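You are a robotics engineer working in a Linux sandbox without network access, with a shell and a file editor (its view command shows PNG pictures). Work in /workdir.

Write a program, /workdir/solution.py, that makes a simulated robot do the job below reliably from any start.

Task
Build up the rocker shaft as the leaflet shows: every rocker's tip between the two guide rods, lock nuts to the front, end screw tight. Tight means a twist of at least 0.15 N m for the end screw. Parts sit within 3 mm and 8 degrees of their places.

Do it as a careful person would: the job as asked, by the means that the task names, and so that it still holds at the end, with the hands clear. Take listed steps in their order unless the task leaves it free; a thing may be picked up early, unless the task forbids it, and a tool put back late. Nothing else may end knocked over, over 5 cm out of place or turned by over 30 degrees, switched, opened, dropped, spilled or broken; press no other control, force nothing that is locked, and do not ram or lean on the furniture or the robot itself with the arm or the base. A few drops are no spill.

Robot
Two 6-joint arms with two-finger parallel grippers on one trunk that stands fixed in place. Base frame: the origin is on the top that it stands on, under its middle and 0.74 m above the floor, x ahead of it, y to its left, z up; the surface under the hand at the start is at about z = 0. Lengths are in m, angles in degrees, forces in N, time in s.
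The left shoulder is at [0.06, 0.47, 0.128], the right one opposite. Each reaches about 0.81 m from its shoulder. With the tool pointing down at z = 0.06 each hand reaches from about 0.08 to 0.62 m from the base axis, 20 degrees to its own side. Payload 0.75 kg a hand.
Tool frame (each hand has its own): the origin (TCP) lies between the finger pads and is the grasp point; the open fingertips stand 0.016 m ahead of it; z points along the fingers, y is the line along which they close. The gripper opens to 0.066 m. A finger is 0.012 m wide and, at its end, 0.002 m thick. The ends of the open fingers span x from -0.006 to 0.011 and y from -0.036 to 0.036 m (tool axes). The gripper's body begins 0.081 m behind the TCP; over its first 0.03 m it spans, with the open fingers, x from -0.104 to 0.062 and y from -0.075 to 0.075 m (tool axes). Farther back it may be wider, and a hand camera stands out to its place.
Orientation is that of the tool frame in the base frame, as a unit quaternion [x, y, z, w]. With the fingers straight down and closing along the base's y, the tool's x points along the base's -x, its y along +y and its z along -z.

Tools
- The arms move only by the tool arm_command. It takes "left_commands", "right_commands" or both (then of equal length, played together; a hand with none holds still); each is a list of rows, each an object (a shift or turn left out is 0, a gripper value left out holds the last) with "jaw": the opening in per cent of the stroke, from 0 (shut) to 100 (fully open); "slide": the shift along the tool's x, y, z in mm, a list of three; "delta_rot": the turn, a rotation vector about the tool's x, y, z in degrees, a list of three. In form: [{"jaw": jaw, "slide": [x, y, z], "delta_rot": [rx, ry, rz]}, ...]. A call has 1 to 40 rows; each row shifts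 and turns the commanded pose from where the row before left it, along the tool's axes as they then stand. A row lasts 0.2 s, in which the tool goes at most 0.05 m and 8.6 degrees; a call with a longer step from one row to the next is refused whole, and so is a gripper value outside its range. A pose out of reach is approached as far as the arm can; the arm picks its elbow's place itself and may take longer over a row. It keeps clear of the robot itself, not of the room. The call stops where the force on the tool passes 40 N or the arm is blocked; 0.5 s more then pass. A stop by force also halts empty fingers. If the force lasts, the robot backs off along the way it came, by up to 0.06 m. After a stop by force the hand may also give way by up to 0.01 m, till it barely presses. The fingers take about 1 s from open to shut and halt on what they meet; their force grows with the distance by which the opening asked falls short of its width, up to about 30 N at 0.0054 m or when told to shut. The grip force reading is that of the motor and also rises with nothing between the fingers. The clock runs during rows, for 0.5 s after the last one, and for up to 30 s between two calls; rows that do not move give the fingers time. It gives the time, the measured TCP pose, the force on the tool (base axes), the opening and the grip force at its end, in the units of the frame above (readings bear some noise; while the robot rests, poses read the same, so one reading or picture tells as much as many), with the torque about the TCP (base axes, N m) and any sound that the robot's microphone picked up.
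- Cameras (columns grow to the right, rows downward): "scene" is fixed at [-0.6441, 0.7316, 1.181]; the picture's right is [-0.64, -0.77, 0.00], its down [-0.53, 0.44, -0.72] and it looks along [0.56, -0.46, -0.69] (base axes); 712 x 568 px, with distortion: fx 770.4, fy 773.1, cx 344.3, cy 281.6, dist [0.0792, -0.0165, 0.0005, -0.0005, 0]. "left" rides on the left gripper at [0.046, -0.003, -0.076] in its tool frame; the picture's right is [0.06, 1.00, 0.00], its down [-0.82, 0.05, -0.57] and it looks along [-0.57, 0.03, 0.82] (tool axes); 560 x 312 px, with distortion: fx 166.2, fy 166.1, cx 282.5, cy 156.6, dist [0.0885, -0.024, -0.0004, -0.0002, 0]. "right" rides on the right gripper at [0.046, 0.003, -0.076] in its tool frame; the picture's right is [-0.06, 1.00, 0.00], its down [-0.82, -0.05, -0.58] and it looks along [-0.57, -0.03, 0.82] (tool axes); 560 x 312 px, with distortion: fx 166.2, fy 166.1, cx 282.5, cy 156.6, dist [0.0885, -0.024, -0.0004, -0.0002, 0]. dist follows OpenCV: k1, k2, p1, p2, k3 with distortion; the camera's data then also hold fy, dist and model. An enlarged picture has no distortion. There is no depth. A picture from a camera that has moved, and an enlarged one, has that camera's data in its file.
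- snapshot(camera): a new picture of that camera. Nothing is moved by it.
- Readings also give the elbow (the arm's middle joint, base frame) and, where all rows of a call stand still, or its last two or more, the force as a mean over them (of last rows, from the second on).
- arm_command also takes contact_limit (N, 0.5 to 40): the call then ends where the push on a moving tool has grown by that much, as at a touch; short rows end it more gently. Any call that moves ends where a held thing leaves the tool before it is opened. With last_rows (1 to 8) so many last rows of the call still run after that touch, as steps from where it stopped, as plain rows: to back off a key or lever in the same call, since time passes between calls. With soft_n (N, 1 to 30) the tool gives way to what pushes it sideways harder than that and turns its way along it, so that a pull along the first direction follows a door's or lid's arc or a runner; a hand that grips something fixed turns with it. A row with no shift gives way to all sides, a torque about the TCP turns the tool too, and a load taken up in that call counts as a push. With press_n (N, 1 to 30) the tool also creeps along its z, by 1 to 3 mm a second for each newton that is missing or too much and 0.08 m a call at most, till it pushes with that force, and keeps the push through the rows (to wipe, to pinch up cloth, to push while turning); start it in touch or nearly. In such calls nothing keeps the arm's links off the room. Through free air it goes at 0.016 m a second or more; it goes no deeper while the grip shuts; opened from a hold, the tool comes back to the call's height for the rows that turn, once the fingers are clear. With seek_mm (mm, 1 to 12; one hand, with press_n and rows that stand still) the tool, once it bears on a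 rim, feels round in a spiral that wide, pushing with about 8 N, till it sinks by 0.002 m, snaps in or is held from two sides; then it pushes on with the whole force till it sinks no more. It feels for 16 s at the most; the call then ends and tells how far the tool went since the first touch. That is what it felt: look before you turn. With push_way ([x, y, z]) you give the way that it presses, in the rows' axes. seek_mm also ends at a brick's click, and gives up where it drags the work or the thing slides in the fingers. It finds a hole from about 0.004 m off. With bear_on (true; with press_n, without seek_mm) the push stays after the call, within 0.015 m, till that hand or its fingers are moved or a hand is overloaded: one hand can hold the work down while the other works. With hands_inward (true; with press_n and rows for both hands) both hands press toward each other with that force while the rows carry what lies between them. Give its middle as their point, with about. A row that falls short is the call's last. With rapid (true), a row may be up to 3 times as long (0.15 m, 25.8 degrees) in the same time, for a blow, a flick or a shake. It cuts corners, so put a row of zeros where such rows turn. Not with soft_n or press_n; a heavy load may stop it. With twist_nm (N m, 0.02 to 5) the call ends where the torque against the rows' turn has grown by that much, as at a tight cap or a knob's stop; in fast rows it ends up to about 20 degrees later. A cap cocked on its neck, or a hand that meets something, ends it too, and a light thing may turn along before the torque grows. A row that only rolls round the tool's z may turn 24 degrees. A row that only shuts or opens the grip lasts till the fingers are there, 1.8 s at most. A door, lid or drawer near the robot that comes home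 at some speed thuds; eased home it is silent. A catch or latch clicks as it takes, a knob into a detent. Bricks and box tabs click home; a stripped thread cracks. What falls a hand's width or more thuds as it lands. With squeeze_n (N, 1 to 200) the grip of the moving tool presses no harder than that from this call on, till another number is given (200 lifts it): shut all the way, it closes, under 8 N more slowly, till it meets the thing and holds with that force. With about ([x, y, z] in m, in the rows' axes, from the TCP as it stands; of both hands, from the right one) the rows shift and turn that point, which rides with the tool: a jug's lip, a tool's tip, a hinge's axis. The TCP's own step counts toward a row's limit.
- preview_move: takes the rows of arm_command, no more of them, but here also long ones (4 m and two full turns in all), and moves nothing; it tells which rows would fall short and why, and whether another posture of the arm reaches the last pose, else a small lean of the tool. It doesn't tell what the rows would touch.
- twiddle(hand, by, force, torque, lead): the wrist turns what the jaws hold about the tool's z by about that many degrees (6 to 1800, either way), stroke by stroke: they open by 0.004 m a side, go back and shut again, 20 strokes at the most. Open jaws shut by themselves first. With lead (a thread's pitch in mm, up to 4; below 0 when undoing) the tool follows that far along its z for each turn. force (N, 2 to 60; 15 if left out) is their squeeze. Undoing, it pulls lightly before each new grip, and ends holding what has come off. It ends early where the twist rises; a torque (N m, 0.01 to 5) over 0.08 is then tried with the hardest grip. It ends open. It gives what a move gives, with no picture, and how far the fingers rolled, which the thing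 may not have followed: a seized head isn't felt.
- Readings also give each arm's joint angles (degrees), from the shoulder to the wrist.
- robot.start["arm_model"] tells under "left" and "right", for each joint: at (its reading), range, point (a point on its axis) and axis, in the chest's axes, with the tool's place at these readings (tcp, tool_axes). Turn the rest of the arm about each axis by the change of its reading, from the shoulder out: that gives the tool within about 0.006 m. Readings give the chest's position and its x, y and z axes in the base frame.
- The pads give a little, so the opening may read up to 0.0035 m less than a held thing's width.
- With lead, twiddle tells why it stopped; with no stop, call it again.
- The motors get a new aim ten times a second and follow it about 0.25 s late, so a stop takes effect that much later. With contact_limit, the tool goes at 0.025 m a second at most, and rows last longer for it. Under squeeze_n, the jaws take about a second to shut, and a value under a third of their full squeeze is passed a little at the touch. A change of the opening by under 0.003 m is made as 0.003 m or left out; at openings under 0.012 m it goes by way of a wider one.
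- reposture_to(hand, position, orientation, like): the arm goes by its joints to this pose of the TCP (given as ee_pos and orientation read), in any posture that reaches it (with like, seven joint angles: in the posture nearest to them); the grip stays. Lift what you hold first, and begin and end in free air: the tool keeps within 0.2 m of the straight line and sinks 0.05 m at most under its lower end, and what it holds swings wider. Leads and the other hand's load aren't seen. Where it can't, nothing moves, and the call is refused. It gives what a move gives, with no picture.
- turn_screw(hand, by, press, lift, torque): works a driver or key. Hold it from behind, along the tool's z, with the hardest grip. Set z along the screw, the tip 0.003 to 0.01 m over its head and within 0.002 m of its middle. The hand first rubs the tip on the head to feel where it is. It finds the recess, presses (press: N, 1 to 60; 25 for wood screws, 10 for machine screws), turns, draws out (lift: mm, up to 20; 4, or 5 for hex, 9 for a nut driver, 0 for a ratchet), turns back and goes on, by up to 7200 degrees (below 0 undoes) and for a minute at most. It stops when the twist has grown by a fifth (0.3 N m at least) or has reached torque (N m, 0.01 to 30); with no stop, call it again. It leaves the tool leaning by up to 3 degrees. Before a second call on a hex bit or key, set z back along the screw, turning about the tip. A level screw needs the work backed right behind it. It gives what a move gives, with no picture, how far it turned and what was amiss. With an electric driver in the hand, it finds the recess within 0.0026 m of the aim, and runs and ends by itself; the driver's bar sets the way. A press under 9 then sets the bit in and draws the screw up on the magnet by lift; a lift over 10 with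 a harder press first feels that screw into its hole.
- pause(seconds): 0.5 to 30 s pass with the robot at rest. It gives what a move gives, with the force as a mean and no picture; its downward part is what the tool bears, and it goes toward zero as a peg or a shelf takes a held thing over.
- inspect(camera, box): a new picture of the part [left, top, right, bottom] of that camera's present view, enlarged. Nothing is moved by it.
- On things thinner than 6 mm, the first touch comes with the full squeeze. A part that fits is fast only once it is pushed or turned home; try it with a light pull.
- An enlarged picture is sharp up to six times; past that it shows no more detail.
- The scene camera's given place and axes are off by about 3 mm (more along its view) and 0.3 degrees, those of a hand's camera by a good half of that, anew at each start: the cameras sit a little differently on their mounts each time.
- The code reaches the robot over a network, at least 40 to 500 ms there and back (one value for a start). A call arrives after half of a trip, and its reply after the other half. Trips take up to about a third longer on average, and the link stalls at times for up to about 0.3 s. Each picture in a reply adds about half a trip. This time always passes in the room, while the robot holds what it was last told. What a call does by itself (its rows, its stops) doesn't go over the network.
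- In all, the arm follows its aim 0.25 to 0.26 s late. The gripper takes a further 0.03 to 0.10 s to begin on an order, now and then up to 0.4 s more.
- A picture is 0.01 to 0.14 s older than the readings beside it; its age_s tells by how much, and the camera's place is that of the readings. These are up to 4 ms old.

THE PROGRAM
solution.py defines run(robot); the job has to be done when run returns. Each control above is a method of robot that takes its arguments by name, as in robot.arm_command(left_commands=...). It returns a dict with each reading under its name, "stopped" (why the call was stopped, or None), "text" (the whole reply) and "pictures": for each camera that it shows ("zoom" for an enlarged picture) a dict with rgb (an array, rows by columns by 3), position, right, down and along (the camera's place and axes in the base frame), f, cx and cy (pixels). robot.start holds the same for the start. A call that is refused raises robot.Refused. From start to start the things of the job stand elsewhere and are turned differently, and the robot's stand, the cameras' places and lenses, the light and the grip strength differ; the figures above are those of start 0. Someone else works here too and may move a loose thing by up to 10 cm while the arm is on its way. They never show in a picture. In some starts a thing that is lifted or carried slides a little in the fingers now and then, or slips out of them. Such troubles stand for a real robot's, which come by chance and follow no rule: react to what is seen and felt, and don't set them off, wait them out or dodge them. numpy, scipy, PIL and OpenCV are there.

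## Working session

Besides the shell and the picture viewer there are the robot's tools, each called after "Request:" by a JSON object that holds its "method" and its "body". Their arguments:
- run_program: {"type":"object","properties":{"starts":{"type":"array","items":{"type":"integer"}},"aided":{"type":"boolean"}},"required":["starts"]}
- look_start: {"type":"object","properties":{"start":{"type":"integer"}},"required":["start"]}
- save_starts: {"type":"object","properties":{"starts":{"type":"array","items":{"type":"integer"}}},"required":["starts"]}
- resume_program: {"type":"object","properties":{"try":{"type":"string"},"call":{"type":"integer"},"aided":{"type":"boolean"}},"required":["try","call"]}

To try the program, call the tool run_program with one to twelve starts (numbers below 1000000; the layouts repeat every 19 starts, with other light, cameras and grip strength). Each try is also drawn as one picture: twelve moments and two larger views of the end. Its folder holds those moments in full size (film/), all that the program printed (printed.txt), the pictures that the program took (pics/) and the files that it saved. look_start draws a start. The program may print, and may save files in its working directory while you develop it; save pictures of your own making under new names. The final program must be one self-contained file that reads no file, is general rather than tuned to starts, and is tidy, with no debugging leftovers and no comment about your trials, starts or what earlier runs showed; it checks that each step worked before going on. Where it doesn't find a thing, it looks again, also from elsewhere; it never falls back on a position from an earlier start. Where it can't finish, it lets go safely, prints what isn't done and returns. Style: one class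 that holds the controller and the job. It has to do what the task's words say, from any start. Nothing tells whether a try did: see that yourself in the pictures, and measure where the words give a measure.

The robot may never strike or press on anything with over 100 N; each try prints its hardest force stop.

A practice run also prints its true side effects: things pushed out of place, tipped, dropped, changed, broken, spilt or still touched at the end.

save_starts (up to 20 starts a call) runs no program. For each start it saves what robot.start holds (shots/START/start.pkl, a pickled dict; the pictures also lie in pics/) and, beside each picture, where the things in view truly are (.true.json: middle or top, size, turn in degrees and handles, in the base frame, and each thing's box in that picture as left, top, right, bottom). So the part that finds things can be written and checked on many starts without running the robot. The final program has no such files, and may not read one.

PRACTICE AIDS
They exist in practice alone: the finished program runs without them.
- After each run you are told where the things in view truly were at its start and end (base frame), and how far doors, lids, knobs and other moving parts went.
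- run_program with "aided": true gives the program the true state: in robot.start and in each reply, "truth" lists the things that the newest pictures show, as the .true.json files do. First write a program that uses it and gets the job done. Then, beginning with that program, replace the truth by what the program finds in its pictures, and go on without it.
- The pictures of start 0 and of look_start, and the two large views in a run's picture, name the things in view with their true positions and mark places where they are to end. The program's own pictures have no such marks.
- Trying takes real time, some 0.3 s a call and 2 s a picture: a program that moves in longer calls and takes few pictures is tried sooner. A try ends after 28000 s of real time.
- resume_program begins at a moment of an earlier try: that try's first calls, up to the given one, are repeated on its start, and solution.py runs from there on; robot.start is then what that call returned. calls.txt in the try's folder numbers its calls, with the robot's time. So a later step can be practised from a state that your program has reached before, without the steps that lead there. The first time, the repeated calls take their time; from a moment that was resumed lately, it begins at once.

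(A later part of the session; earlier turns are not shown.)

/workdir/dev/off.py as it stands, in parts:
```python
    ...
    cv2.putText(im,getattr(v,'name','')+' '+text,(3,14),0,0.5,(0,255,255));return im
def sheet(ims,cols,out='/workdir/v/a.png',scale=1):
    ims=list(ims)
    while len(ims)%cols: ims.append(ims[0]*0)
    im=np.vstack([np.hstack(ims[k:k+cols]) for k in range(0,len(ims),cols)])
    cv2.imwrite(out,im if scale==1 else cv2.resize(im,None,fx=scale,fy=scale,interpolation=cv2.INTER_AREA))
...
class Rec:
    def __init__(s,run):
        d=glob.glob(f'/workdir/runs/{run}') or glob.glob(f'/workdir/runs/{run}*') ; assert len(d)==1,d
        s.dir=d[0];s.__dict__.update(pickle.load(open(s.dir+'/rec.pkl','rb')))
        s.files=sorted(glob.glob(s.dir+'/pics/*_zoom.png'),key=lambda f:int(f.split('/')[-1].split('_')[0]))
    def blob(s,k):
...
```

Request:
{"method": "run_program", "body": {"starts": [300,301,302,303,304,305,306,307,308,309,310,311], "aided": false}}

```text
start 300: the program ran to its end; ended at 1207 s after 769 calls; force stops 0; side effects: none; picture: runs/052_start300/film.png
truly, at the start (base frame, m): thrust collar middle [0.062, -0.059, 0.005], turned -69.0 degrees; exhaust rocker middle [0.062, 0.221, 0.008], turned -118.0 degrees; shaft pedestal middle [0.084, -0.129, 0.01], turned -100.0 degrees; intake rocker middle [0.142, 0.2, 0.008], turned -87.0 degrees; spacer sleeve middle [0.093, -0.239, 0.01], turned -95.0 degrees; intake rocker middle [0.084, 0.07, 0.008], turned -77.0 degrees; shaft pedestal middle [0.343, -0.018, 0.01], turned -101.0 degrees; exhaust rocker middle [0.199, 0.305, 0.008], turned -54.0 degrees; spacer sleeve middle [0.343, -0.149, 0.01], turned -101.0 degrees; exhaust rocker middle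 [0.276, 0.296, 0.008], turned -84.0 degrees; shaft pedestal middle [0.408, -0.091, 0.01], turned -59.0 degrees; intake rocker middle [0.212, 0.187, 0.008], turned -80.0 degrees; thrust collar middle [0.294, 0.039, 0.005], turned -102.0 degrees; shaft end cap middle [0.395, -0.156, 0.006], turned -53.0 degrees; end screw middle [0.159, -0.31, 0.031], turned -85.0 degrees; hex key middle [0.229, -0.303, 0.048], turned -85.0 degrees
truly, at the end (base frame, m): exhaust rocker middle [0.199, 0.049, 0.162], turned -85.0 degrees; shaft pedestal middle [0.207, 0.055, 0.216], turned -91.0 degrees; intake rocker middle [0.199, 0.049, 0.126], turned -89.0 degrees; spacer sleeve middle [0.2, 0.055, 0.18], turned 104.0 degrees; intake rocker middle [0.199, 0.049, 0.234], turned -90.0 degrees; shaft pedestal middle [0.207, 0.055, 0.144], turned -91.0 degrees; exhaust rocker middle [0.199, 0.049, 0.198], turned -92.0 degrees; spacer sleeve middle [0.2, 0.055, 0.108], turned 155.0 degrees; exhaust rocker middle [0.199, 0.049, 0.054], turned -85.0 degrees; shaft pedestal middle [0.207, 0.055, 0.072], turned -89.0 degrees; intake rocker middle [0.199, 0.049, 0.09], turned -86.0 degrees; thrust collar middle [0.2, 0.055, 0.247], turned -14.0 degrees; shaft end cap middle [0.2, 0.055, 0.259], turned 130.0 degrees; end screw middle [0.2, 0.055, 0.26], turned 116.0 degrees; hex key middle [0.229, -0.303, 0.048], turned 97.0 degrees; screw block middle [0.194, -0.307, 0.018], turned -84.0 degrees
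Trying again: the arm was stopped on its way
The rocker shaft is built up and its end screw is tight.

start 301: the program ran to its end; ended at 1324 s after 788 calls; force stops 0; side effects: none; picture: runs/052_start301/film.png
truly, at the start (base frame, m): thrust collar middle [0.15, -0.005, 0.005], turned -119.0 degrees; exhaust rocker middle [0.074, 0.184, 0.008], turned -116.0 degrees; shaft pedestal middle [0.092, -0.095, 0.01], turned -84.0 degrees; intake rocker middle [0.087, 0.083, 0.008], turned -102.0 degrees; spacer sleeve middle [0.079, -0.257, 0.01], turned -69.0 degrees; intake rocker middle [0.208, 0.153, 0.008], turned -115.0 degrees; shaft pedestal middle [0.171, -0.184, 0.01], turned -94.0 degrees; exhaust rocker middle [0.195, 0.283, 0.008], turned -96.0 degrees; spacer sleeve middle [0.17, -0.238, 0.01], turned -98.0 degrees; exhaust rocker middle [0.253, 0.252, 0.008], turned -97.0 degrees; shaft pedestal middle [0.48, -0.109, 0.01], turned -58.0 degrees; intake rocker middle [0.375, 0.079, 0.008], turned -85.0 degrees; thrust collar middle [0.226, -0.126, 0.005], turned -108.0 degrees; shaft end cap middle [0.275, -0.21, 0.006], turned -52.0 degrees; end screw middle [0.29, -0.388, 0.031], turned -68.0 degrees; hex key middle [0.355, -0.361, 0.048], turned -68.0 degrees
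truly, at the end (base frame, m): thrust collar middle [0.25, 0.005, 0.247], turned -116.0 degrees; exhaust rocker middle [0.249, -0.001, 0.198], turned -90.0 degrees; shaft pedestal middle [0.257, 0.005, 0.216], turned -90.0 degrees; intake rocker middle [0.249, -0.001, 0.234], turned -90.0 degrees; spacer sleeve middle [0.25, 0.005, 0.18], turned 179.0 degrees; intake rocker middle [0.249, -0.001, 0.09], turned -86.0 degrees; shaft pedestal middle [0.257, 0.004, 0.144], turned -93.0 degrees; exhaust rocker middle [0.249, -0.001, 0.162], turned -85.0 degrees; spacer sleeve middle [0.25, 0.005, 0.108], turned 143.0 degrees; exhaust rocker middle [0.249, -0.001, 0.054], turned -86.0 degrees; shaft pedestal middle [0.257, 0.005, 0.072], turned -91.0 degrees; intake rocker middle [0.249, -0.001, 0.126], turned -93.0 degrees; thrust collar middle [0.25, 0.005, 0.041], turned 150.0 degrees; shaft end cap middle [0.25, 0.005, 0.259], turned -156.0 degrees; end screw middle [0.25, 0.005, 0.26], turned 175.0 degrees; hex key middle [0.354, -0.361, 0.048], turned -68.0 degrees
The rocker shaft is built up and its end screw is tight.

start 302: the program ran to its end; ended at 1183 s after 761 calls; force stops 0; side effects: none; picture: runs/052_start302/film.png
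truly, at the start (base frame, m): thrust collar middle [0.162, -0.062, 0.005], turned -107.0 degrees; exhaust rocker middle [0.089, 0.305, 0.008], turned -60.0 degrees; shaft pedestal middle [0.095, -0.142, 0.01], turned -122.0 degrees; intake rocker middle [0.047, 0.182, 0.008], turned -92.0 degrees; spacer sleeve middle [0.131, -0.215, 0.01], turned -107.0 degrees; intake rocker middle [0.326, 0.09, 0.008], turned -91.0 degrees; shaft pedestal middle [0.318, -0.04, 0.01], turned -78.0 degrees; exhaust rocker middle [0.185, 0.303, 0.008], turned -109.0 degrees; spacer sleeve middle [0.236, -0.177, 0.01], turned -82.0 degrees; exhaust rocker middle [0.316, 0.323, 0.008], turned -91.0 degrees; shaft pedestal middle [0.334, -0.116, 0.01], turned -75.0 degrees; intake rocker middle [0.411, 0.076, 0.008], turned -129.0 degrees; thrust collar middle [0.239, -0.061, 0.005], turned -91.0 degrees; shaft end cap middle [0.184, -0.131, 0.006], turned -105.0 degrees; end screw middle [0.193, -0.317, 0.031], turned -76.0 degrees; hex key middle [0.261, -0.3, 0.048], turned -76.0 degrees
truly, at the end (base frame, m): thrust collar middle [0.2, 0.055, 0.247], turned -167.0 degrees; exhaust rocker middle [0.199, 0.049, 0.198], turned -91.0 degrees; shaft pedestal middle [0.207, 0.055, 0.216], turned -89.0 degrees; intake rocker middle [0.199, 0.049, 0.234], turned -90.0 degrees; spacer sleeve middle [0.2, 0.055, 0.18], turned 105.0 degrees; intake rocker middle [0.199, 0.049, 0.09], turned -86.0 degrees; shaft pedestal middle [0.207, 0.055, 0.144], turned -90.0 degrees; exhaust rocker middle [0.199, 0.049, 0.162], turned -85.0 degrees; spacer sleeve middle [0.2, 0.055, 0.108], turned 116.0 degrees; exhaust rocker middle [0.199, 0.049, 0.054], turned -85.0 degrees; shaft pedestal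 middle [0.207, 0.055, 0.072], turned -92.0 degrees; intake rocker middle [0.199, 0.049, 0.126], turned -89.0 degrees; thrust collar middle [0.2, 0.055, 0.041], turned -178.0 degrees; shaft end cap middle [0.2, 0.055, 0.259], turned 117.0 degrees; end screw middle [0.2, 0.055, 0.26], turned -80.0 degrees; hex key middle [0.26, -0.303, 0.048], turned -75.0 degrees
The rocker shaft is built up and its end screw is tight.

start 303: the program ran to its end; ended at 1421 s after 862 calls; force stops 0; side effects: none; picture: runs/052_start303/film.png
truly, at the start (base frame, m): thrust collar middle [0.223, -0.099, 0.005], turned -67.0 degrees; exhaust rocker middle [0.025, 0.166, 0.008], turned -57.0 degrees; shaft pedestal middle [-0.013, -0.084, 0.01], turned -81.0 degrees; intake rocker middle [0.101, 0.134, 0.008], turned -89.0 degrees; spacer sleeve middle [0.016, -0.259, 0.01], turned -79.0 degrees; intake rocker middle [0.164, 0.146, 0.008], turned -91.0 degrees; shaft pedestal middle [0.099, -0.194, 0.01], turned -92.0 degrees; exhaust rocker middle [0.102, 0.285, 0.008], turned -93.0 degrees; spacer sleeve middle [0.297, -0.133, 0.01], turned -68.0 degrees; exhaust rocker middle [0.222, 0.293, 0.008], turned -66.0 degrees; shaft pedestal middle [0.168, -0.2, 0.01], turned -96.0 degrees; intake rocker middle [0.329, 0.025, 0.008], turned -130.0 degrees; thrust collar middle [0.247, -0.013, 0.005], turned -65.0 degrees; shaft end cap middle [0.336, -0.248, 0.006], turned -62.0 degrees; end screw middle [0.158, -0.325, 0.031], turned -115.0 degrees; hex key middle [0.221, -0.354, 0.048], turned -115.0 degrees
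truly, at the end (base frame, m): thrust collar middle [0.15, 0.005, 0.041], turned -153.0 degrees; exhaust rocker middle [0.149, -0.001, 0.198], turned -90.0 degrees; shaft pedestal middle [0.157, 0.005, 0.216], turned -90.0 degrees; intake rocker middle [0.149, -0.001, 0.126], turned -89.0 degrees; spacer sleeve middle [0.15, 0.005, 0.18], turned -150.0 degrees; intake rocker middle [0.149, -0.001, 0.09], turned -86.0 degrees; shaft pedestal middle [0.157, 0.005, 0.072], turned -91.0 degrees; exhaust rocker middle [0.149, -0.001, 0.162], turned -85.0 degrees; spacer sleeve middle [0.15, 0.005, 0.108], turned 180.0 degrees; exhaust rocker middle [0.149, -0.001, 0.054], turned -94.0 degrees; shaft pedestal middle [0.157, 0.005, 0.144], turned -91.0 degrees; intake rocker middle [0.149, -0.001, 0.234], turned -91.0 degrees; thrust collar middle [0.15, 0.005, 0.247], turned -150.0 degrees; shaft end cap middle [0.15, 0.005, 0.259], turned -178.0 degrees; end screw middle [0.15, 0.005, 0.26], turned 132.0 degrees; hex key middle [0.219, -0.356, 0.048], turned -118.0 degrees
Trying again: the arm was stopped
The rocker shaft is built up and its end screw is tight.

start 304: the program ran to its end; ended at 1290 s after 832 calls; force stops 0; side effects: none; picture: runs/052_start304/film.png
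truly, at the start (base frame, m): thrust collar middle [0.092, -0.115, 0.005], turned -106.0 degrees; exhaust rocker middle [0.027, 0.161, 0.008], turned -78.0 degrees; shaft pedestal middle [-0.002, -0.153, 0.01], turned -91.0 degrees; intake rocker middle [0.095, 0.197, 0.008], turned -89.0 degrees; spacer sleeve middle [0.152, -0.199, 0.01], turned -124.0 degrees; intake rocker middle [0.164, 0.143, 0.008], turned -89.0 degrees; shaft pedestal middle [0.06, -0.195, 0.01], turned -99.0 degrees; exhaust rocker middle [0.149, 0.26, 0.008], turned -91.0 degrees; spacer sleeve middle [0.098, -0.273, 0.01], turned -121.0 degrees; exhaust rocker middle [0.205, 0.29, 0.008], turned -98.0 degrees; shaft pedestal middle [0.255, -0.082, 0.01], turned -72.0 degrees; intake rocker middle [0.28, 0.03, 0.008], turned -67.0 degrees; thrust collar middle [0.177, -0.123, 0.005], turned -93.0 degrees; shaft end cap middle [0.275, -0.158, 0.006], turned -105.0 degrees; end screw middle [0.261, -0.342, 0.031], turned -78.0 degrees; hex key middle [0.329, -0.328, 0.048], turned -78.0 degrees
truly, at the end (base frame, m): thrust collar middle [0.15, 0.005, 0.247], turned -150.0 degrees; exhaust rocker middle [0.149, -0.001, 0.198], turned -90.0 degrees; shaft pedestal middle [0.157, 0.005, 0.216], turned -89.0 degrees; intake rocker middle [0.149, -0.001, 0.234], turned -89.0 degrees; spacer sleeve middle [0.151, 0.005, 0.108], turned 91.0 degrees; intake rocker middle [0.149, -0.001, 0.126], turned -89.0 degrees; shaft pedestal middle [0.157, 0.005, 0.144], turned -93.0 degrees; exhaust rocker middle [0.149, -0.001, 0.162], turned -88.0 degrees; spacer sleeve middle [0.15, 0.005, 0.18], turned 119.0 degrees; exhaust rocker middle [0.148, 0.0, 0.054], turned -95.0 degrees; shaft pedestal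 middle [0.157, 0.005, 0.072], turned -92.0 degrees; intake rocker middle [0.149, -0.001, 0.09], turned -90.0 degrees; thrust collar middle [0.15, 0.005, 0.041], turned 178.0 degrees; shaft end cap middle [0.15, 0.005, 0.259], turned -90.0 degrees; end screw middle [0.15, 0.005, 0.26], turned -176.0 degrees; hex key middle [0.329, -0.33, 0.048], turned -80.0 degrees
Trying again: the exhaust is no longer where it was
Trying again: the exhaust is no longer where it was
Trying again: the exhaust is no longer where it was
The rocker shaft is built up and its end screw is tight.

start 305: the program ran to its end; ended at 1221 s after 774 calls; force stops 0; side effects: none; picture: runs/052_start305/film.png
truly, at the start (base frame, m): thrust collar middle [0.105, 0.004, 0.005], turned -87.0 degrees; exhaust rocker middle [0.01, 0.254, 0.008], turned -65.0 degrees; shaft pedestal middle [0.087, -0.11, 0.01], turned -109.0 degrees; intake rocker middle [0.083, 0.174, 0.008], turned -84.0 degrees; spacer sleeve middle [0.11, -0.242, 0.01], turned -79.0 degrees; intake rocker middle [0.328, 0.086, 0.008], turned -100.0 degrees; shaft pedestal middle [0.294, -0.04, 0.01], turned -126.0 degrees; exhaust rocker middle [0.201, 0.325, 0.008], turned -76.0 degrees; spacer sleeve middle [0.314, -0.121, 0.01], turned -103.0 degrees; exhaust rocker middle [0.203, 0.199, 0.008], turned -74.0 degrees; shaft pedestal middle [0.412, -0.058, 0.01], turned -95.0 degrees; intake rocker middle [0.286, 0.227, 0.008], turned -57.0 degrees; thrust collar middle [0.185, -0.079, 0.005], turned -107.0 degrees; shaft end cap middle [0.184, -0.155, 0.006], turned -71.0 degrees; end screw middle [0.272, -0.281, 0.031], turned -112.0 degrees; hex key middle [0.337, -0.307, 0.048], turned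 -112.0 degrees
truly, at the end (base frame, m): thrust collar middle [0.2, 0.055, 0.247], turned -114.0 degrees; exhaust rocker middle [0.199, 0.049, 0.198], turned -90.0 degrees; shaft pedestal middle [0.207, 0.055, 0.216], turned -91.0 degrees; intake rocker middle [0.199, 0.049, 0.234], turned -90.0 degrees; spacer sleeve middle [0.2, 0.054, 0.18], turned 150.0 degrees; intake rocker middle [0.199, 0.049, 0.09], turned -85.0 degrees; shaft pedestal middle [0.207, 0.054, 0.144], turned -92.0 degrees; exhaust rocker middle [0.199, 0.049, 0.162], turned -87.0 degrees; spacer sleeve middle [0.2, 0.055, 0.108], turned 150.0 degrees; exhaust rocker middle [0.199, 0.049, 0.054], turned -86.0 degrees; shaft pedestal middle [0.207, 0.055, 0.072], turned -92.0 degrees; intake rocker middle [0.199, 0.049, 0.126], turned -85.0 degrees; thrust collar middle [0.2, 0.055, 0.041], turned -179.0 degrees; shaft end cap middle [0.2, 0.055, 0.259], turned 135.0 degrees; end screw middle [0.2, 0.055, 0.26], turned 106.0 degrees; hex key middle [0.339, -0.307, 0.048], turned 69.0 degrees
Trying again: the exhaust is no longer where it was
The rocker shaft is built up and its end screw is tight.

start 306: the program ran to its end; ended at 1250 s after 781 calls; force stops 0; side effects: none; picture: runs/052_start306/film.png
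truly, at the start (base frame, m): thrust collar middle [0.133, -0.034, 0.005], turned -85.0 degrees; exhaust rocker middle [0.09, 0.133, 0.008], turned -112.0 degrees; shaft pedestal middle [0.175, -0.196, 0.01], turned -98.0 degrees; intake rocker middle [0.194, 0.178, 0.008], turned -69.0 degrees; spacer sleeve middle [0.203, -0.257, 0.01], turned -76.0 degrees; intake rocker middle [0.264, 0.137, 0.008], turned -95.0 degrees; shaft pedestal middle [0.359, -0.108, 0.01], turned -70.0 degrees; exhaust rocker middle [0.153, 0.283, 0.008], turned -53.0 degrees; spacer sleeve middle [0.253, -0.205, 0.01], turned -121.0 degrees; exhaust rocker middle [0.313, 0.286, 0.008], turned -105.0 degrees; shaft pedestal middle [0.357, -0.183, 0.01], turned -128.0 degrees; intake rocker middle [0.439, 0.091, 0.008], turned -98.0 degrees; thrust collar middle [0.265, -0.138, 0.005], turned -69.0 degrees; shaft end cap middle [0.34, -0.279, 0.006], turned -88.0 degrees; end screw middle [0.207, -0.34, 0.031], turned -124.0 degrees; leaflet middle [0.465, 0.391, 0.133], turned -90.0 degrees
truly, at the end (base frame, m): thrust collar middle [0.25, 0.005, 0.247], turned -109.0 degrees; exhaust rocker middle [0.249, -0.001, 0.054], turned -85.0 degrees; shaft pedestal middle [0.257, 0.005, 0.216], turned -90.0 degrees; intake rocker middle [0.248, 0.0, 0.126], turned -94.0 degrees; spacer sleeve middle [0.25, 0.005, 0.108], turned 150.0 degrees; intake rocker middle [0.249, -0.001, 0.09], turned -87.0 degrees; shaft pedestal middle [0.257, 0.005, 0.072], turned -91.0 degrees; exhaust rocker middle [0.249, -0.001, 0.198], turned -90.0 degrees; spacer sleeve middle [0.25, 0.005, 0.18], turned 90.0 degrees; exhaust rocker middle [0.249, -0.001, 0.162], turned -90.0 degrees; shaft pedestal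 middle [0.257, 0.005, 0.144], turned -92.0 degrees; intake rocker middle [0.249, -0.001, 0.234], turned -90.0 degrees; thrust collar middle [0.25, 0.005, 0.041], turned -148.0 degrees; shaft end cap middle [0.25, 0.005, 0.259], turned 137.0 degrees; end screw middle [0.25, 0.005, 0.26], turned 101.0 degrees; hex key middle [0.265, -0.376, 0.048], turned -123.0 degrees
Trying again: the collar is no longer where it was
Trying again: the exhaust did not go onto the shaft
Trying again: the intake did not go onto the shaft
The rocker shaft is built up and its end screw is tight.

start 307: the program ran to its end; ended at 1414 s after 931 calls; force stops 0; side effects: none; picture: runs/052_start307/film.png
truly, at the start (base frame, m): thrust collar middle [0.213, -0.132, 0.005], turned -77.0 degrees; exhaust rocker middle [0.091, 0.326, 0.008], turned -54.0 degrees; shaft pedestal middle [0.08, -0.073, 0.01], turned -89.0 degrees; intake rocker middle [0.053, 0.108, 0.008], turned -84.0 degrees; spacer sleeve middle [0.014, -0.163, 0.01], turned -68.0 degrees; intake rocker middle [0.332, 0.072, 0.008], turned -76.0 degrees; shaft pedestal middle [0.326, -0.069, 0.01], turned -62.0 degrees; exhaust rocker middle [0.196, 0.32, 0.008], turned -75.0 degrees; spacer sleeve middle [0.315, -0.163, 0.01], turned -90.0 degrees; exhaust rocker middle [0.356, 0.264, 0.008], turned -112.0 degrees; shaft pedestal middle [0.392, -0.12, 0.01], turned -93.0 degrees; intake rocker middle [0.177, 0.208, 0.008], turned -72.0 degrees; thrust collar middle [0.209, -0.066, 0.005], turned -57.0 degrees; shaft end cap middle [0.164, -0.262, 0.006], turned -107.0 degrees; end screw middle [0.246, -0.285, 0.031], turned -79.0 degrees; hex key middle [0.314, -0.271, 0.048], turned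 -79.0 degrees
truly, at the end (base frame, m): thrust collar middle [0.2, 0.055, 0.041], turned 120.0 degrees; exhaust rocker middle [0.199, 0.049, 0.198], turned -90.0 degrees; shaft pedestal middle [0.207, 0.055, 0.216], turned -90.0 degrees; intake rocker middle [0.199, 0.049, 0.234], turned -90.0 degrees; spacer sleeve middle [0.2, 0.055, 0.18], turned -149.0 degrees; intake rocker middle [0.199, 0.049, 0.09], turned -86.0 degrees; shaft pedestal middle [0.207, 0.055, 0.072], turned -94.0 degrees; exhaust rocker middle [0.198, 0.049, 0.162], turned -92.0 degrees; spacer sleeve middle [0.2, 0.055, 0.108], turned 150.0 degrees; exhaust rocker middle [0.198, 0.049, 0.054], turned -95.0 degrees; shaft pedestal middle [0.207, 0.055, 0.144], turned -91.0 degrees; intake rocker middle [0.199, 0.049, 0.126], turned -85.0 degrees; thrust collar middle [0.2, 0.055, 0.247], turned -135.0 degrees; shaft end cap middle [0.2, 0.055, 0.259], turned 102.0 degrees; end screw middle [0.2, 0.055, 0.26], turned 96.0 degrees; hex key middle [0.312, -0.27, 0.048], turned -78.0 degrees
Trying again: the arm was stopped
Trying again: the cap did not go onto the shaft
Trying again: the cap did not go onto the shaft
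Trying again: the cap did not go onto the shaft
Trying again: the cap did not go onto the shaft
Trying again: the cap did not go onto the shaft
Trying again: the cap did not go onto the shaft
The rocker shaft is built up and its end screw is tight.

start 308: the program ran to its end; ended at 1225 s after 795 calls; force stops 0; side effects: none; picture: runs/052_start308/film.png
truly, at the start (base frame, m): thrust collar middle [0.103, -0.089, 0.005], turned -122.0 degrees; exhaust rocker middle [0.019, 0.247, 0.008], turned -86.0 degrees; shaft pedestal middle [0.036, -0.175, 0.01], turned -72.0 degrees; intake rocker middle [0.094, 0.061, 0.008], turned -120.0 degrees; spacer sleeve middle [0.195, -0.185, 0.01], turned -100.0 degrees; intake rocker middle [0.19, 0.146, 0.008], turned -69.0 degrees; shaft pedestal middle [0.293, -0.112, 0.01], turned -73.0 degrees; exhaust rocker middle [0.202, 0.26, 0.008], turned -93.0 degrees; spacer sleeve middle [0.119, -0.288, 0.01], turned -60.0 degrees; exhaust rocker middle [0.321, 0.255, 0.008], turned -119.0 degrees; shaft pedestal middle [0.41, -0.081, 0.01], turned -68.0 degrees; intake rocker middle [0.281, 0.141, 0.008], turned -73.0 degrees; thrust collar middle [0.324, -0.019, 0.005], turned -89.0 degrees; shaft end cap middle [0.404, -0.142, 0.006], turned -83.0 degrees; end screw middle [0.214, -0.359, 0.031], turned -90.0 degrees; hex key middle [0.284, -0.36, 0.048], turned -90.0 degrees
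truly, at the end (base frame, m): thrust collar middle [0.2, 0.005, 0.247], turned -165.0 degrees; exhaust rocker middle [0.199, -0.001, 0.198], turned -89.0 degrees; shaft pedestal middle [0.207, 0.005, 0.216], turned -90.0 degrees; intake rocker middle [0.199, -0.001, 0.09], turned -85.0 degrees; spacer sleeve middle [0.2, 0.005, 0.18], turned 123.0 degrees; intake rocker middle [0.199, -0.001, 0.234], turned -90.0 degrees; shaft pedestal middle [0.207, 0.005, 0.144], turned -92.0 degrees; exhaust rocker middle [0.199, -0.001, 0.162], turned -90.0 degrees; spacer sleeve middle [0.2, 0.004, 0.108], turned 150.0 degrees; exhaust rocker middle [0.199, -0.001, 0.054], turned -86.0 degrees; shaft pedestal middle [0.207, 0.005, 0.072], turned -93.0 degrees; intake rocker middle [0.199, -0.001, 0.126], turned -88.0 degrees; thrust collar middle [0.2, 0.005, 0.041], turned -150.0 degrees; shaft end cap middle [0.2, 0.005, 0.259], turned -163.0 degrees; end screw middle [0.2, 0.005, 0.26], turned 178.0 degrees; hex key middle [0.285, -0.359, 0.048], turned -93.0 degrees
The rocker shaft is built up and its end screw is tight.

start 309: the program ran to its end; ended at 1349 s after 886 calls; force stops 0; side effects: none; picture: runs/052_start309/film.png
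truly, at the start (base frame, m): thrust collar middle [0.028, -0.078, 0.005], turned -120.0 degrees; exhaust rocker middle [0.05, 0.207, 0.008], turned -88.0 degrees; shaft pedestal middle [0.106, -0.2, 0.01], turned -97.0 degrees; intake rocker middle [0.079, 0.09, 0.008], turned -73.0 degrees; spacer sleeve middle [0.237, -0.202, 0.01], turned -67.0 degrees; intake rocker middle [0.178, 0.148, 0.008], turned -72.0 degrees; shaft pedestal middle [0.304, -0.076, 0.01], turned -102.0 degrees; exhaust rocker middle [0.197, 0.25, 0.008], turned -119.0 degrees; spacer sleeve middle [0.328, -0.196, 0.01], turned -121.0 degrees; exhaust rocker middle [0.291, 0.295, 0.008], turned -105.0 degrees; shaft pedestal middle [0.385, -0.149, 0.01], turned -94.0 degrees; intake rocker middle [0.275, 0.159, 0.008], turned -84.0 degrees; thrust collar middle [0.218, -0.131, 0.005], turned -81.0 degrees; shaft end cap middle [0.228, -0.319, 0.006], turned -76.0 degrees; end screw middle [0.079, -0.323, 0.031], turned -109.0 degrees; hex key middle [0.145, -0.345, 0.048], turned -109.0 degrees
truly, at the end (base frame, m): thrust collar middle [0.2, 0.005, 0.247], turned -179.0 degrees; exhaust rocker middle [0.199, -0.001, 0.198], turned -88.0 degrees; shaft pedestal middle [0.207, 0.005, 0.216], turned -90.0 degrees; intake rocker middle [0.199, -0.001, 0.234], turned -90.0 degrees; spacer sleeve middle [0.2, 0.005, 0.18], turned 168.0 degrees; intake rocker middle [0.199, -0.001, 0.126], turned -85.0 degrees; shaft pedestal middle [0.207, 0.005, 0.144], turned -92.0 degrees; exhaust rocker middle [0.199, -0.001, 0.162], turned -89.0 degrees; spacer sleeve middle [0.2, 0.005, 0.108], turned 106.0 degrees; exhaust rocker middle [0.199, -0.001, 0.054], turned -85.0 degrees; shaft pedestal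 middle [0.207, 0.005, 0.072], turned -92.0 degrees; intake rocker middle [0.199, -0.001, 0.09], turned -85.0 degrees; thrust collar middle [0.2, 0.005, 0.041], turned -180.0 degrees; shaft end cap middle [0.2, 0.005, 0.259], turned 171.0 degrees; end screw middle [0.2, 0.005, 0.26], turned 123.0 degrees; hex key middle [0.146, -0.345, 0.048], turned 72.0 degrees
Trying again: the pedestal needs another grip
Trying again: the pedestal is no longer where it was
Trying again: the sleeve did not go onto the shaft
Trying again: the arm was stopped on its way
The rocker shaft is built up and its end screw is tight.

start 310: the program ran to its end; ended at 1286 s after 860 calls; force stops 0; side effects: none; picture: runs/052_start310/film.png
truly, at the start (base frame, m): thrust collar middle [0.152, -0.074, 0.005], turned -118.0 degrees; exhaust rocker middle [0.136, 0.313, 0.008], turned -122.0 degrees; shaft pedestal middle [0.081, -0.128, 0.01], turned -71.0 degrees; intake rocker middle [0.071, 0.117, 0.008], turned -83.0 degrees; spacer sleeve middle [0.028, -0.212, 0.01], turned -69.0 degrees; intake rocker middle [0.311, 0.098, 0.008], turned -87.0 degrees; shaft pedestal middle [0.219, -0.126, 0.01], turned -93.0 degrees; exhaust rocker middle [0.214, 0.274, 0.008], turned -101.0 degrees; spacer sleeve middle [0.31, -0.128, 0.01], turned -111.0 degrees; exhaust rocker middle [0.311, 0.327, 0.008], turned -103.0 degrees; shaft pedestal middle [0.293, -0.059, 0.01], turned -66.0 degrees; intake rocker middle [0.285, 0.199, 0.008], turned -89.0 degrees; thrust collar middle [0.21, -0.074, 0.005], turned -90.0 degrees; shaft end cap middle [0.356, -0.18, 0.006], turned -105.0 degrees; end screw middle [0.112, -0.312, 0.031], turned -60.0 degrees; hex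 key middle [0.173, -0.277, 0.048], turned -60.0 degrees
truly, at the end (base frame, m): thrust collar middle [0.2, 0.055, 0.041], turned -180.0 degrees; exhaust rocker middle [0.199, 0.049, 0.198], turned -90.0 degrees; shaft pedestal middle [0.207, 0.055, 0.216], turned -90.0 degrees; intake rocker middle [0.199, 0.049, 0.234], turned -90.0 degrees; spacer sleeve middle [0.2, 0.055, 0.18], turned -177.0 degrees; intake rocker middle [0.199, 0.049, 0.09], turned -91.0 degrees; shaft pedestal middle [0.207, 0.055, 0.144], turned -91.0 degrees; exhaust rocker middle [0.199, 0.049, 0.054], turned -85.0 degrees; spacer sleeve middle [0.2, 0.055, 0.108], turned 120.0 degrees; exhaust rocker middle [0.199, 0.049, 0.162], turned -93.0 degrees; shaft pedestal middle [0.207, 0.055, 0.072], turned -92.0 degrees; intake rocker middle [0.199, 0.049, 0.126], turned -85.0 degrees; thrust collar middle [0.2, 0.055, 0.247], turned 178.0 degrees; shaft end cap middle [0.2, 0.055, 0.259], turned 121.0 degrees; end screw middle [0.2, 0.055, 0.26], turned 167.0 degrees; hex key middle [0.17, -0.276, 0.048], turned 120.0 degrees
Trying again: the exhaust is no longer where it was
Trying again: the exhaust is no longer where it was
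The rocker shaft is built up and its end screw is tight.

start 311: the program ran to its end; ended at 1303 s after 775 calls; force stops 0; side effects: none; picture: runs/052_start311/film.png
truly, at the start (base frame, m): thrust collar middle [0.097, -0.033, 0.005], turned -120.0 degrees; exhaust rocker middle [0.124, 0.127, 0.008], turned -63.0 degrees; shaft pedestal middle [0.143, -0.201, 0.01], turned -114.0 degrees; intake rocker middle [0.2, 0.155, 0.008], turned -93.0 degrees; spacer sleeve middle [0.088, -0.121, 0.01], turned -106.0 degrees; intake rocker middle [0.267, 0.147, 0.008], turned -75.0 degrees; shaft pedestal middle [0.263, -0.184, 0.01], turned -77.0 degrees; exhaust rocker middle [0.211, 0.269, 0.008], turned -80.0 degrees; spacer sleeve middle [0.167, -0.272, 0.01], turned -98.0 degrees; exhaust rocker middle [0.334, 0.253, 0.008], turned -87.0 degrees; shaft pedestal middle [0.431, -0.16, 0.01], turned -104.0 degrees; intake rocker middle [0.342, 0.09, 0.008], turned -79.0 degrees; thrust collar middle [0.368, -0.087, 0.005], turned -73.0 degrees; shaft end cap middle [0.415, -0.227, 0.006], turned -56.0 degrees; end screw middle [0.257, -0.327, 0.031], turned -95.0 degrees; hex key middle [0.327, -0.332, 0.048], turned -95.0 degrees
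truly, at the end (base frame, m): thrust collar middle [0.25, 0.005, 0.247], turned 178.0 degrees; exhaust rocker middle [0.249, -0.001, 0.198], turned -90.0 degrees; shaft pedestal middle [0.257, 0.005, 0.144], turned -91.0 degrees; intake rocker middle [0.249, -0.001, 0.126], turned -87.0 degrees; spacer sleeve middle [0.25, 0.005, 0.18], turned 149.0 degrees; intake rocker middle [0.249, -0.001, 0.234], turned -91.0 degrees; shaft pedestal middle [0.257, 0.005, 0.216], turned -90.0 degrees; exhaust rocker middle [0.249, -0.001, 0.162], turned -88.0 degrees; spacer sleeve middle [0.25, 0.005, 0.108], turned 118.0 degrees; exhaust rocker middle [0.249, -0.001, 0.054], turned -85.0 degrees; shaft pedestal middle [0.257, 0.005, 0.072], turned -91.0 degrees; intake rocker middle [0.249, -0.001, 0.09], turned -86.0 degrees; thrust collar middle [0.25, 0.005, 0.041], turned -150.0 degrees; shaft end cap middle [0.25, 0.005, 0.259], turned 161.0 degrees; end screw middle [0.25, 0.005, 0.26], turned 114.0 degrees; hex key middle [0.323, -0.331, 0.048], turned -94.0 degrees
Trying again: the pedestal did not go onto the shaft
The rocker shaft is built up and its end screw is tight.
```

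View /workdir/runs/052_start300/film.png

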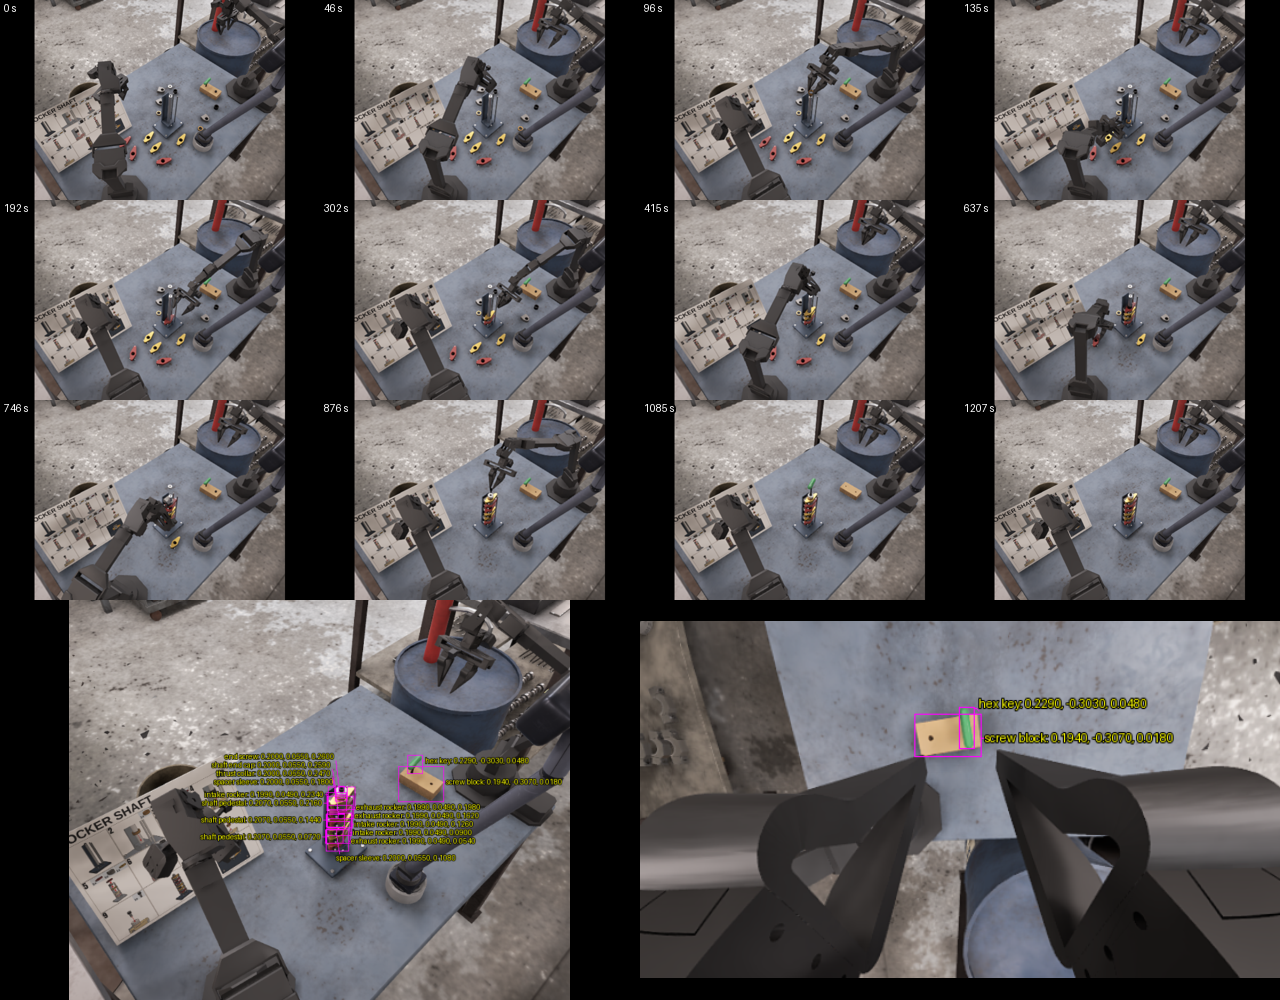

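```bash
cd /workdir; cp solution.py dev/solution_052.py; ls runs/052_start307 runs/052_start307/film; ls runs/052_start307/pics | wc -l; ls runs/052_start307/pics | tail -5; sed -n 1,5p runs/052_start307/calls.txt; wc -l runs/052_start307/calls.txt
```

```text
runs/052_start307:
calls.txt
film
film.png
pics
printed.txt
solution.py

runs/052_start307/film:
00_0s.png
01_44s.png
02_103s.png
03_149s.png
04_207s.png
05_331s.png
06_460s.png
07_711s.png
08_836s.png
09_984s.png
10_1217s.png
11_1414s.png
516
977_zoom.png
980_zoom.json
980_zoom.png
988_zoom.json
988_zoom.png
1 5.1 s reposture_to
2 9.5 s arm_command
3 10.4 s reposture_to
4 15.0 s arm_command
5 15.1 s inspect
931 runs/052_start307/calls.txt
```

```bash
cd /workdir/runs/052_start307; sed -n '560,800p' calls.txt | awk '{printf "%s:%s:%s ", $1, $2, substr($4,1,3)} END{print ""}' | fold -w 220; ls pics | grep png | awk -F_ '{print $1}' | sort -n | tr '\n' ' ' | tail -c 600; cat pics/980_zoom.json
```

```text
560:879.6:arm 561:879.7:ins 562:887.0:arm 563:887.0:ins 564:888.5:arm 565:888.6:ins 566:890.3:arm 567:891.6:arm 568:893.0:arm 569:894.9:arm 570:897.0:arm 571:897.1:ins 572:900.0:arm 573:907.6:arm 574:907.7:ins 575:908.0:
ins 576:909.6:arm 577:909.7:ins 578:911.2:arm 579:912.4:arm 580:914.6:arm 581:914.7:ins 582:922.5:arm 583:922.6:ins 584:924.0:arm 585:924.2:ins 586:925.5:arm 587:925.6:ins 588:927.8:arm 589:929.0:arm 590:930.2:arm 591:93
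1.0:arm 592:933.9:arm 593:934.6:arm 594:934.8:ins 595:936.3:arm 596:936.4:ins 597:937.8:arm 598:937.9:ins 599:939.2:arm 600:940.2:arm 601:940.3:ins 602:942.6:arm 603:943.8:arm 604:945.0:arm 605:945.8:arm 606:948.6:arm 60
7:949.4:arm 608:949.5:ins 609:951.0:arm 610:951.1:ins 611:952.6:arm 612:952.7:ins 613:953.9:arm 614:954.9:arm 615:955.9:arm 616:956.0:ins 617:957.7:arm 618:958.9:arm 619:960.1:arm 620:960.9:arm 621:963.7:arm 622:964.5:ar
m 623:964.6:ins 624:966.1:arm 625:966.2:ins 626:967.7:arm 627:967.8:ins 628:969.0:arm 629:969.1:ins 630:970.8:arm 631:972.1:arm 632:973.3:arm 633:974.1:arm 634:977.1:arm 635:977.9:arm 636:978.0:ins 637:979.6:arm 638:979.
7:ins 639:981.1:arm 640:981.2:ins 641:982.5:arm 642:983.5:arm 643:984.5:arm 644:984.6:ins 645:985.9:arm 646:986.9:arm 647:987.9:arm 648:988.0:ins 649:989.2:arm 650:990.3:arm 651:991.4:arm 652:991.5:ins 653:992.7:arm 654:
993.7:arm 655:994.7:arm 656:996.1:arm 657:997.4:arm 658:998.6:arm 659:999.4:arm 660:1002.4:arm 661:1003.2:arm 662:1003.3:ins 663:1004.9:arm 664:1004.9:ins 665:1006.4:arm 666:1006.5:ins 667:1008.8:arm 668:1010.0:arm 669:1
011.2:arm 670:1012.0:arm 671:1015.0:arm 672:1015.8:arm 673:1015.9:ins 674:1017.4:arm 675:1017.5:ins 676:1019.0:arm 677:1019.1:ins 678:1020.3:arm 679:1021.3:arm 680:1022.3:arm 681:1022.4:ins 682:1023.7:arm 683:1023.8:ins 
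684:1026.1:arm 685:1027.4:arm 686:1028.8:arm 687:1030.2:arm 688:1030.3:ins 689:1032.1:arm 690:1040.7:arm 691:1040.8:ins 692:1041.0:ins 693:1042.6:arm 694:1042.7:ins 695:1044.3:arm 696:1045.5:arm 697:1048.5:arm 698:1048.6
:ins 699:1057.3:arm 700:1057.4:ins 701:1057.7:ins 702:1059.4:arm 703:1060.6:arm 704:1061.6:arm 705:1062.6:arm 706:1062.7:ins 707:1064.2:arm 708:1065.2:arm 709:1065.3:ins 710:1067.0:arm 711:1068.0:arm 712:1069.0:arm 713:1
070.5:arm 714:1072.5:arm 715:1077.4:arm 716:1078.8:arm 717:1079.7:rep 718:1083.7:arm 719:1083.8:ins 720:1084.3:ins 721:1086.5:arm 722:1088.5:arm 723:1090.9:arm 724:1092.3:arm 725:1094.7:arm 726:1096.1:arm 727:1099.0:arm 
728:1100.8:arm 729:1103.2:arm 730:1105.0:arm 731:1107.5:arm 732:1108.9:arm 733:1111.3:arm 734:1112.9:arm 735:1115.3:arm 736:1116.2:arm 737:1118.7:arm 738:1120.1:arm 739:1122.1:arm 740:1123.1:arm 741:1123.2:ins 742:1123.7
:ins 743:1126.0:arm 744:1127.0:arm 745:1129.0:arm 746:1131.4:arm 747:1132.9:arm 748:1135.3:arm 749:1136.9:arm 750:1139.3:arm 751:1140.7:arm 752:1143.1:arm 753:1144.7:arm 754:1147.1:arm 755:1148.5:arm 756:1150.9:arm 757:1
152.5:arm 758:1155.5:arm 759:1156.5:arm 760:1158.9:arm 761:1159.9:arm 762:1161.9:arm 763:1162.9:arm 764:1163.0:ins 765:1163.4:ins 766:1165.6:arm 767:1167.6:arm 768:1170.0:arm 769:1171.0:arm 770:1173.4:arm 771:1175.0:arm 
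772:1177.5:arm 773:1178.9:arm 774:1181.3:arm 775:1182.7:arm 776:1185.1:arm 777:1186.1:arm 778:1188.5:arm 779:1190.3:arm 780:1192.3:arm 781:1193.3:arm 782:1193.4:ins 783:1193.8:ins 784:1196.0:arm 785:1197.0:arm 786:1199.2
:arm 787:1201.6:arm 788:1203.1:arm 789:1205.5:arm 790:1206.7:arm 791:1208.7:arm 792:1209.7:arm 793:1209.8:ins 794:1210.2:ins 795:1214.9:arm 796:1215.9:arm 797:1216.8:rep 798:1220.8:arm 799:1220.8:ins 800:1221.4:ins 
371 376 379 387 389 395 400 401 403 409 411 418 420 421 423 427 429 431 442 444 450 455 456 458 462 464 466 470 479 485 486 488 492 494 500 503 504 506 512 514 516 524 529 530 533 537 539 541 545 557 563 564 566 575 576 577 581 582 584 588 590 592 600 605 606 608 612 615 617 623 626 627 629 633 635 637 639 647 649 651 654 661 663 665 669 676 678 680 682 689 691 693 698 702 706 716 718 720 727 729 731 735 737 742 746 747 749 753 755 756 761 764 774 775 797 798 821 822 839 840 850 851 857 858 860 864 866 868 869 872 876 885 887 888 891 895 897 906 940 942 953 958 960 969 972 973 974 977 980 988 {"position": [0.2981, -0.1738, 0.1364], "right": [0.9866, 0.1446, 0.075], "down": [-0.0548, -0.1386, 0.9888], "along": [0.1534, -0.9797, -0.1289], "f": 276.3, "cx": 285.5, "cy": 246.4, "age_s": 0.026}
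```

```bash
cd /workdir; cat > dev/raw.py <<'E'
"""raw.py RUN cols width CALL... : sheet of the zoom pictures of those inspect calls (final builds have no rec.pkl)"""
import sys, glob, os, cv2, numpy as np
run, cols, width = sys.argv[1], int(sys.argv[2]), int(sys.argv[3])
d = '/workdir/runs/' + run
calls = [l.split() for l in open(d + '/calls.txt')]
ins = [int(c[0]) for c in calls if c[3] == 'inspect']
pics = sorted(glob.glob(d + '/pics/*_zoom.png'), key=lambda p: int(os.path.basename(p).split('_')[0]))
assert len(ins) == len(pics), (len(ins), len(pics))
want = []
for a in sys.argv[4:]:
    lo, hi = (map(int, a.split('-')) if '-' in a else (int(a), int(a)))
    want += [k for k, n in enumerate(ins) if lo <= n <= hi]
tiles = []
for k in want:
    im = cv2.imread(pics[k]); im = cv2.resize(im, (width, int(width * 0.8)), interpolation=cv2.INTER_AREA)
    cv2.putText(im, str(ins[k]), (4, 18), 0, 0.6, (0, 255, 255), 2); tiles.append(im)
while len(tiles) % cols: tiles.append(np.zeros_like(tiles[0]))
cv2.imwrite('/workdir/v/a.png', np.vstack([np.hstack(tiles[i:i + cols]) for i in range(0, len(tiles), cols)]))
E
python3 dev/raw.py 052_start307 5 300 581-690
```

```text
(no output)
```

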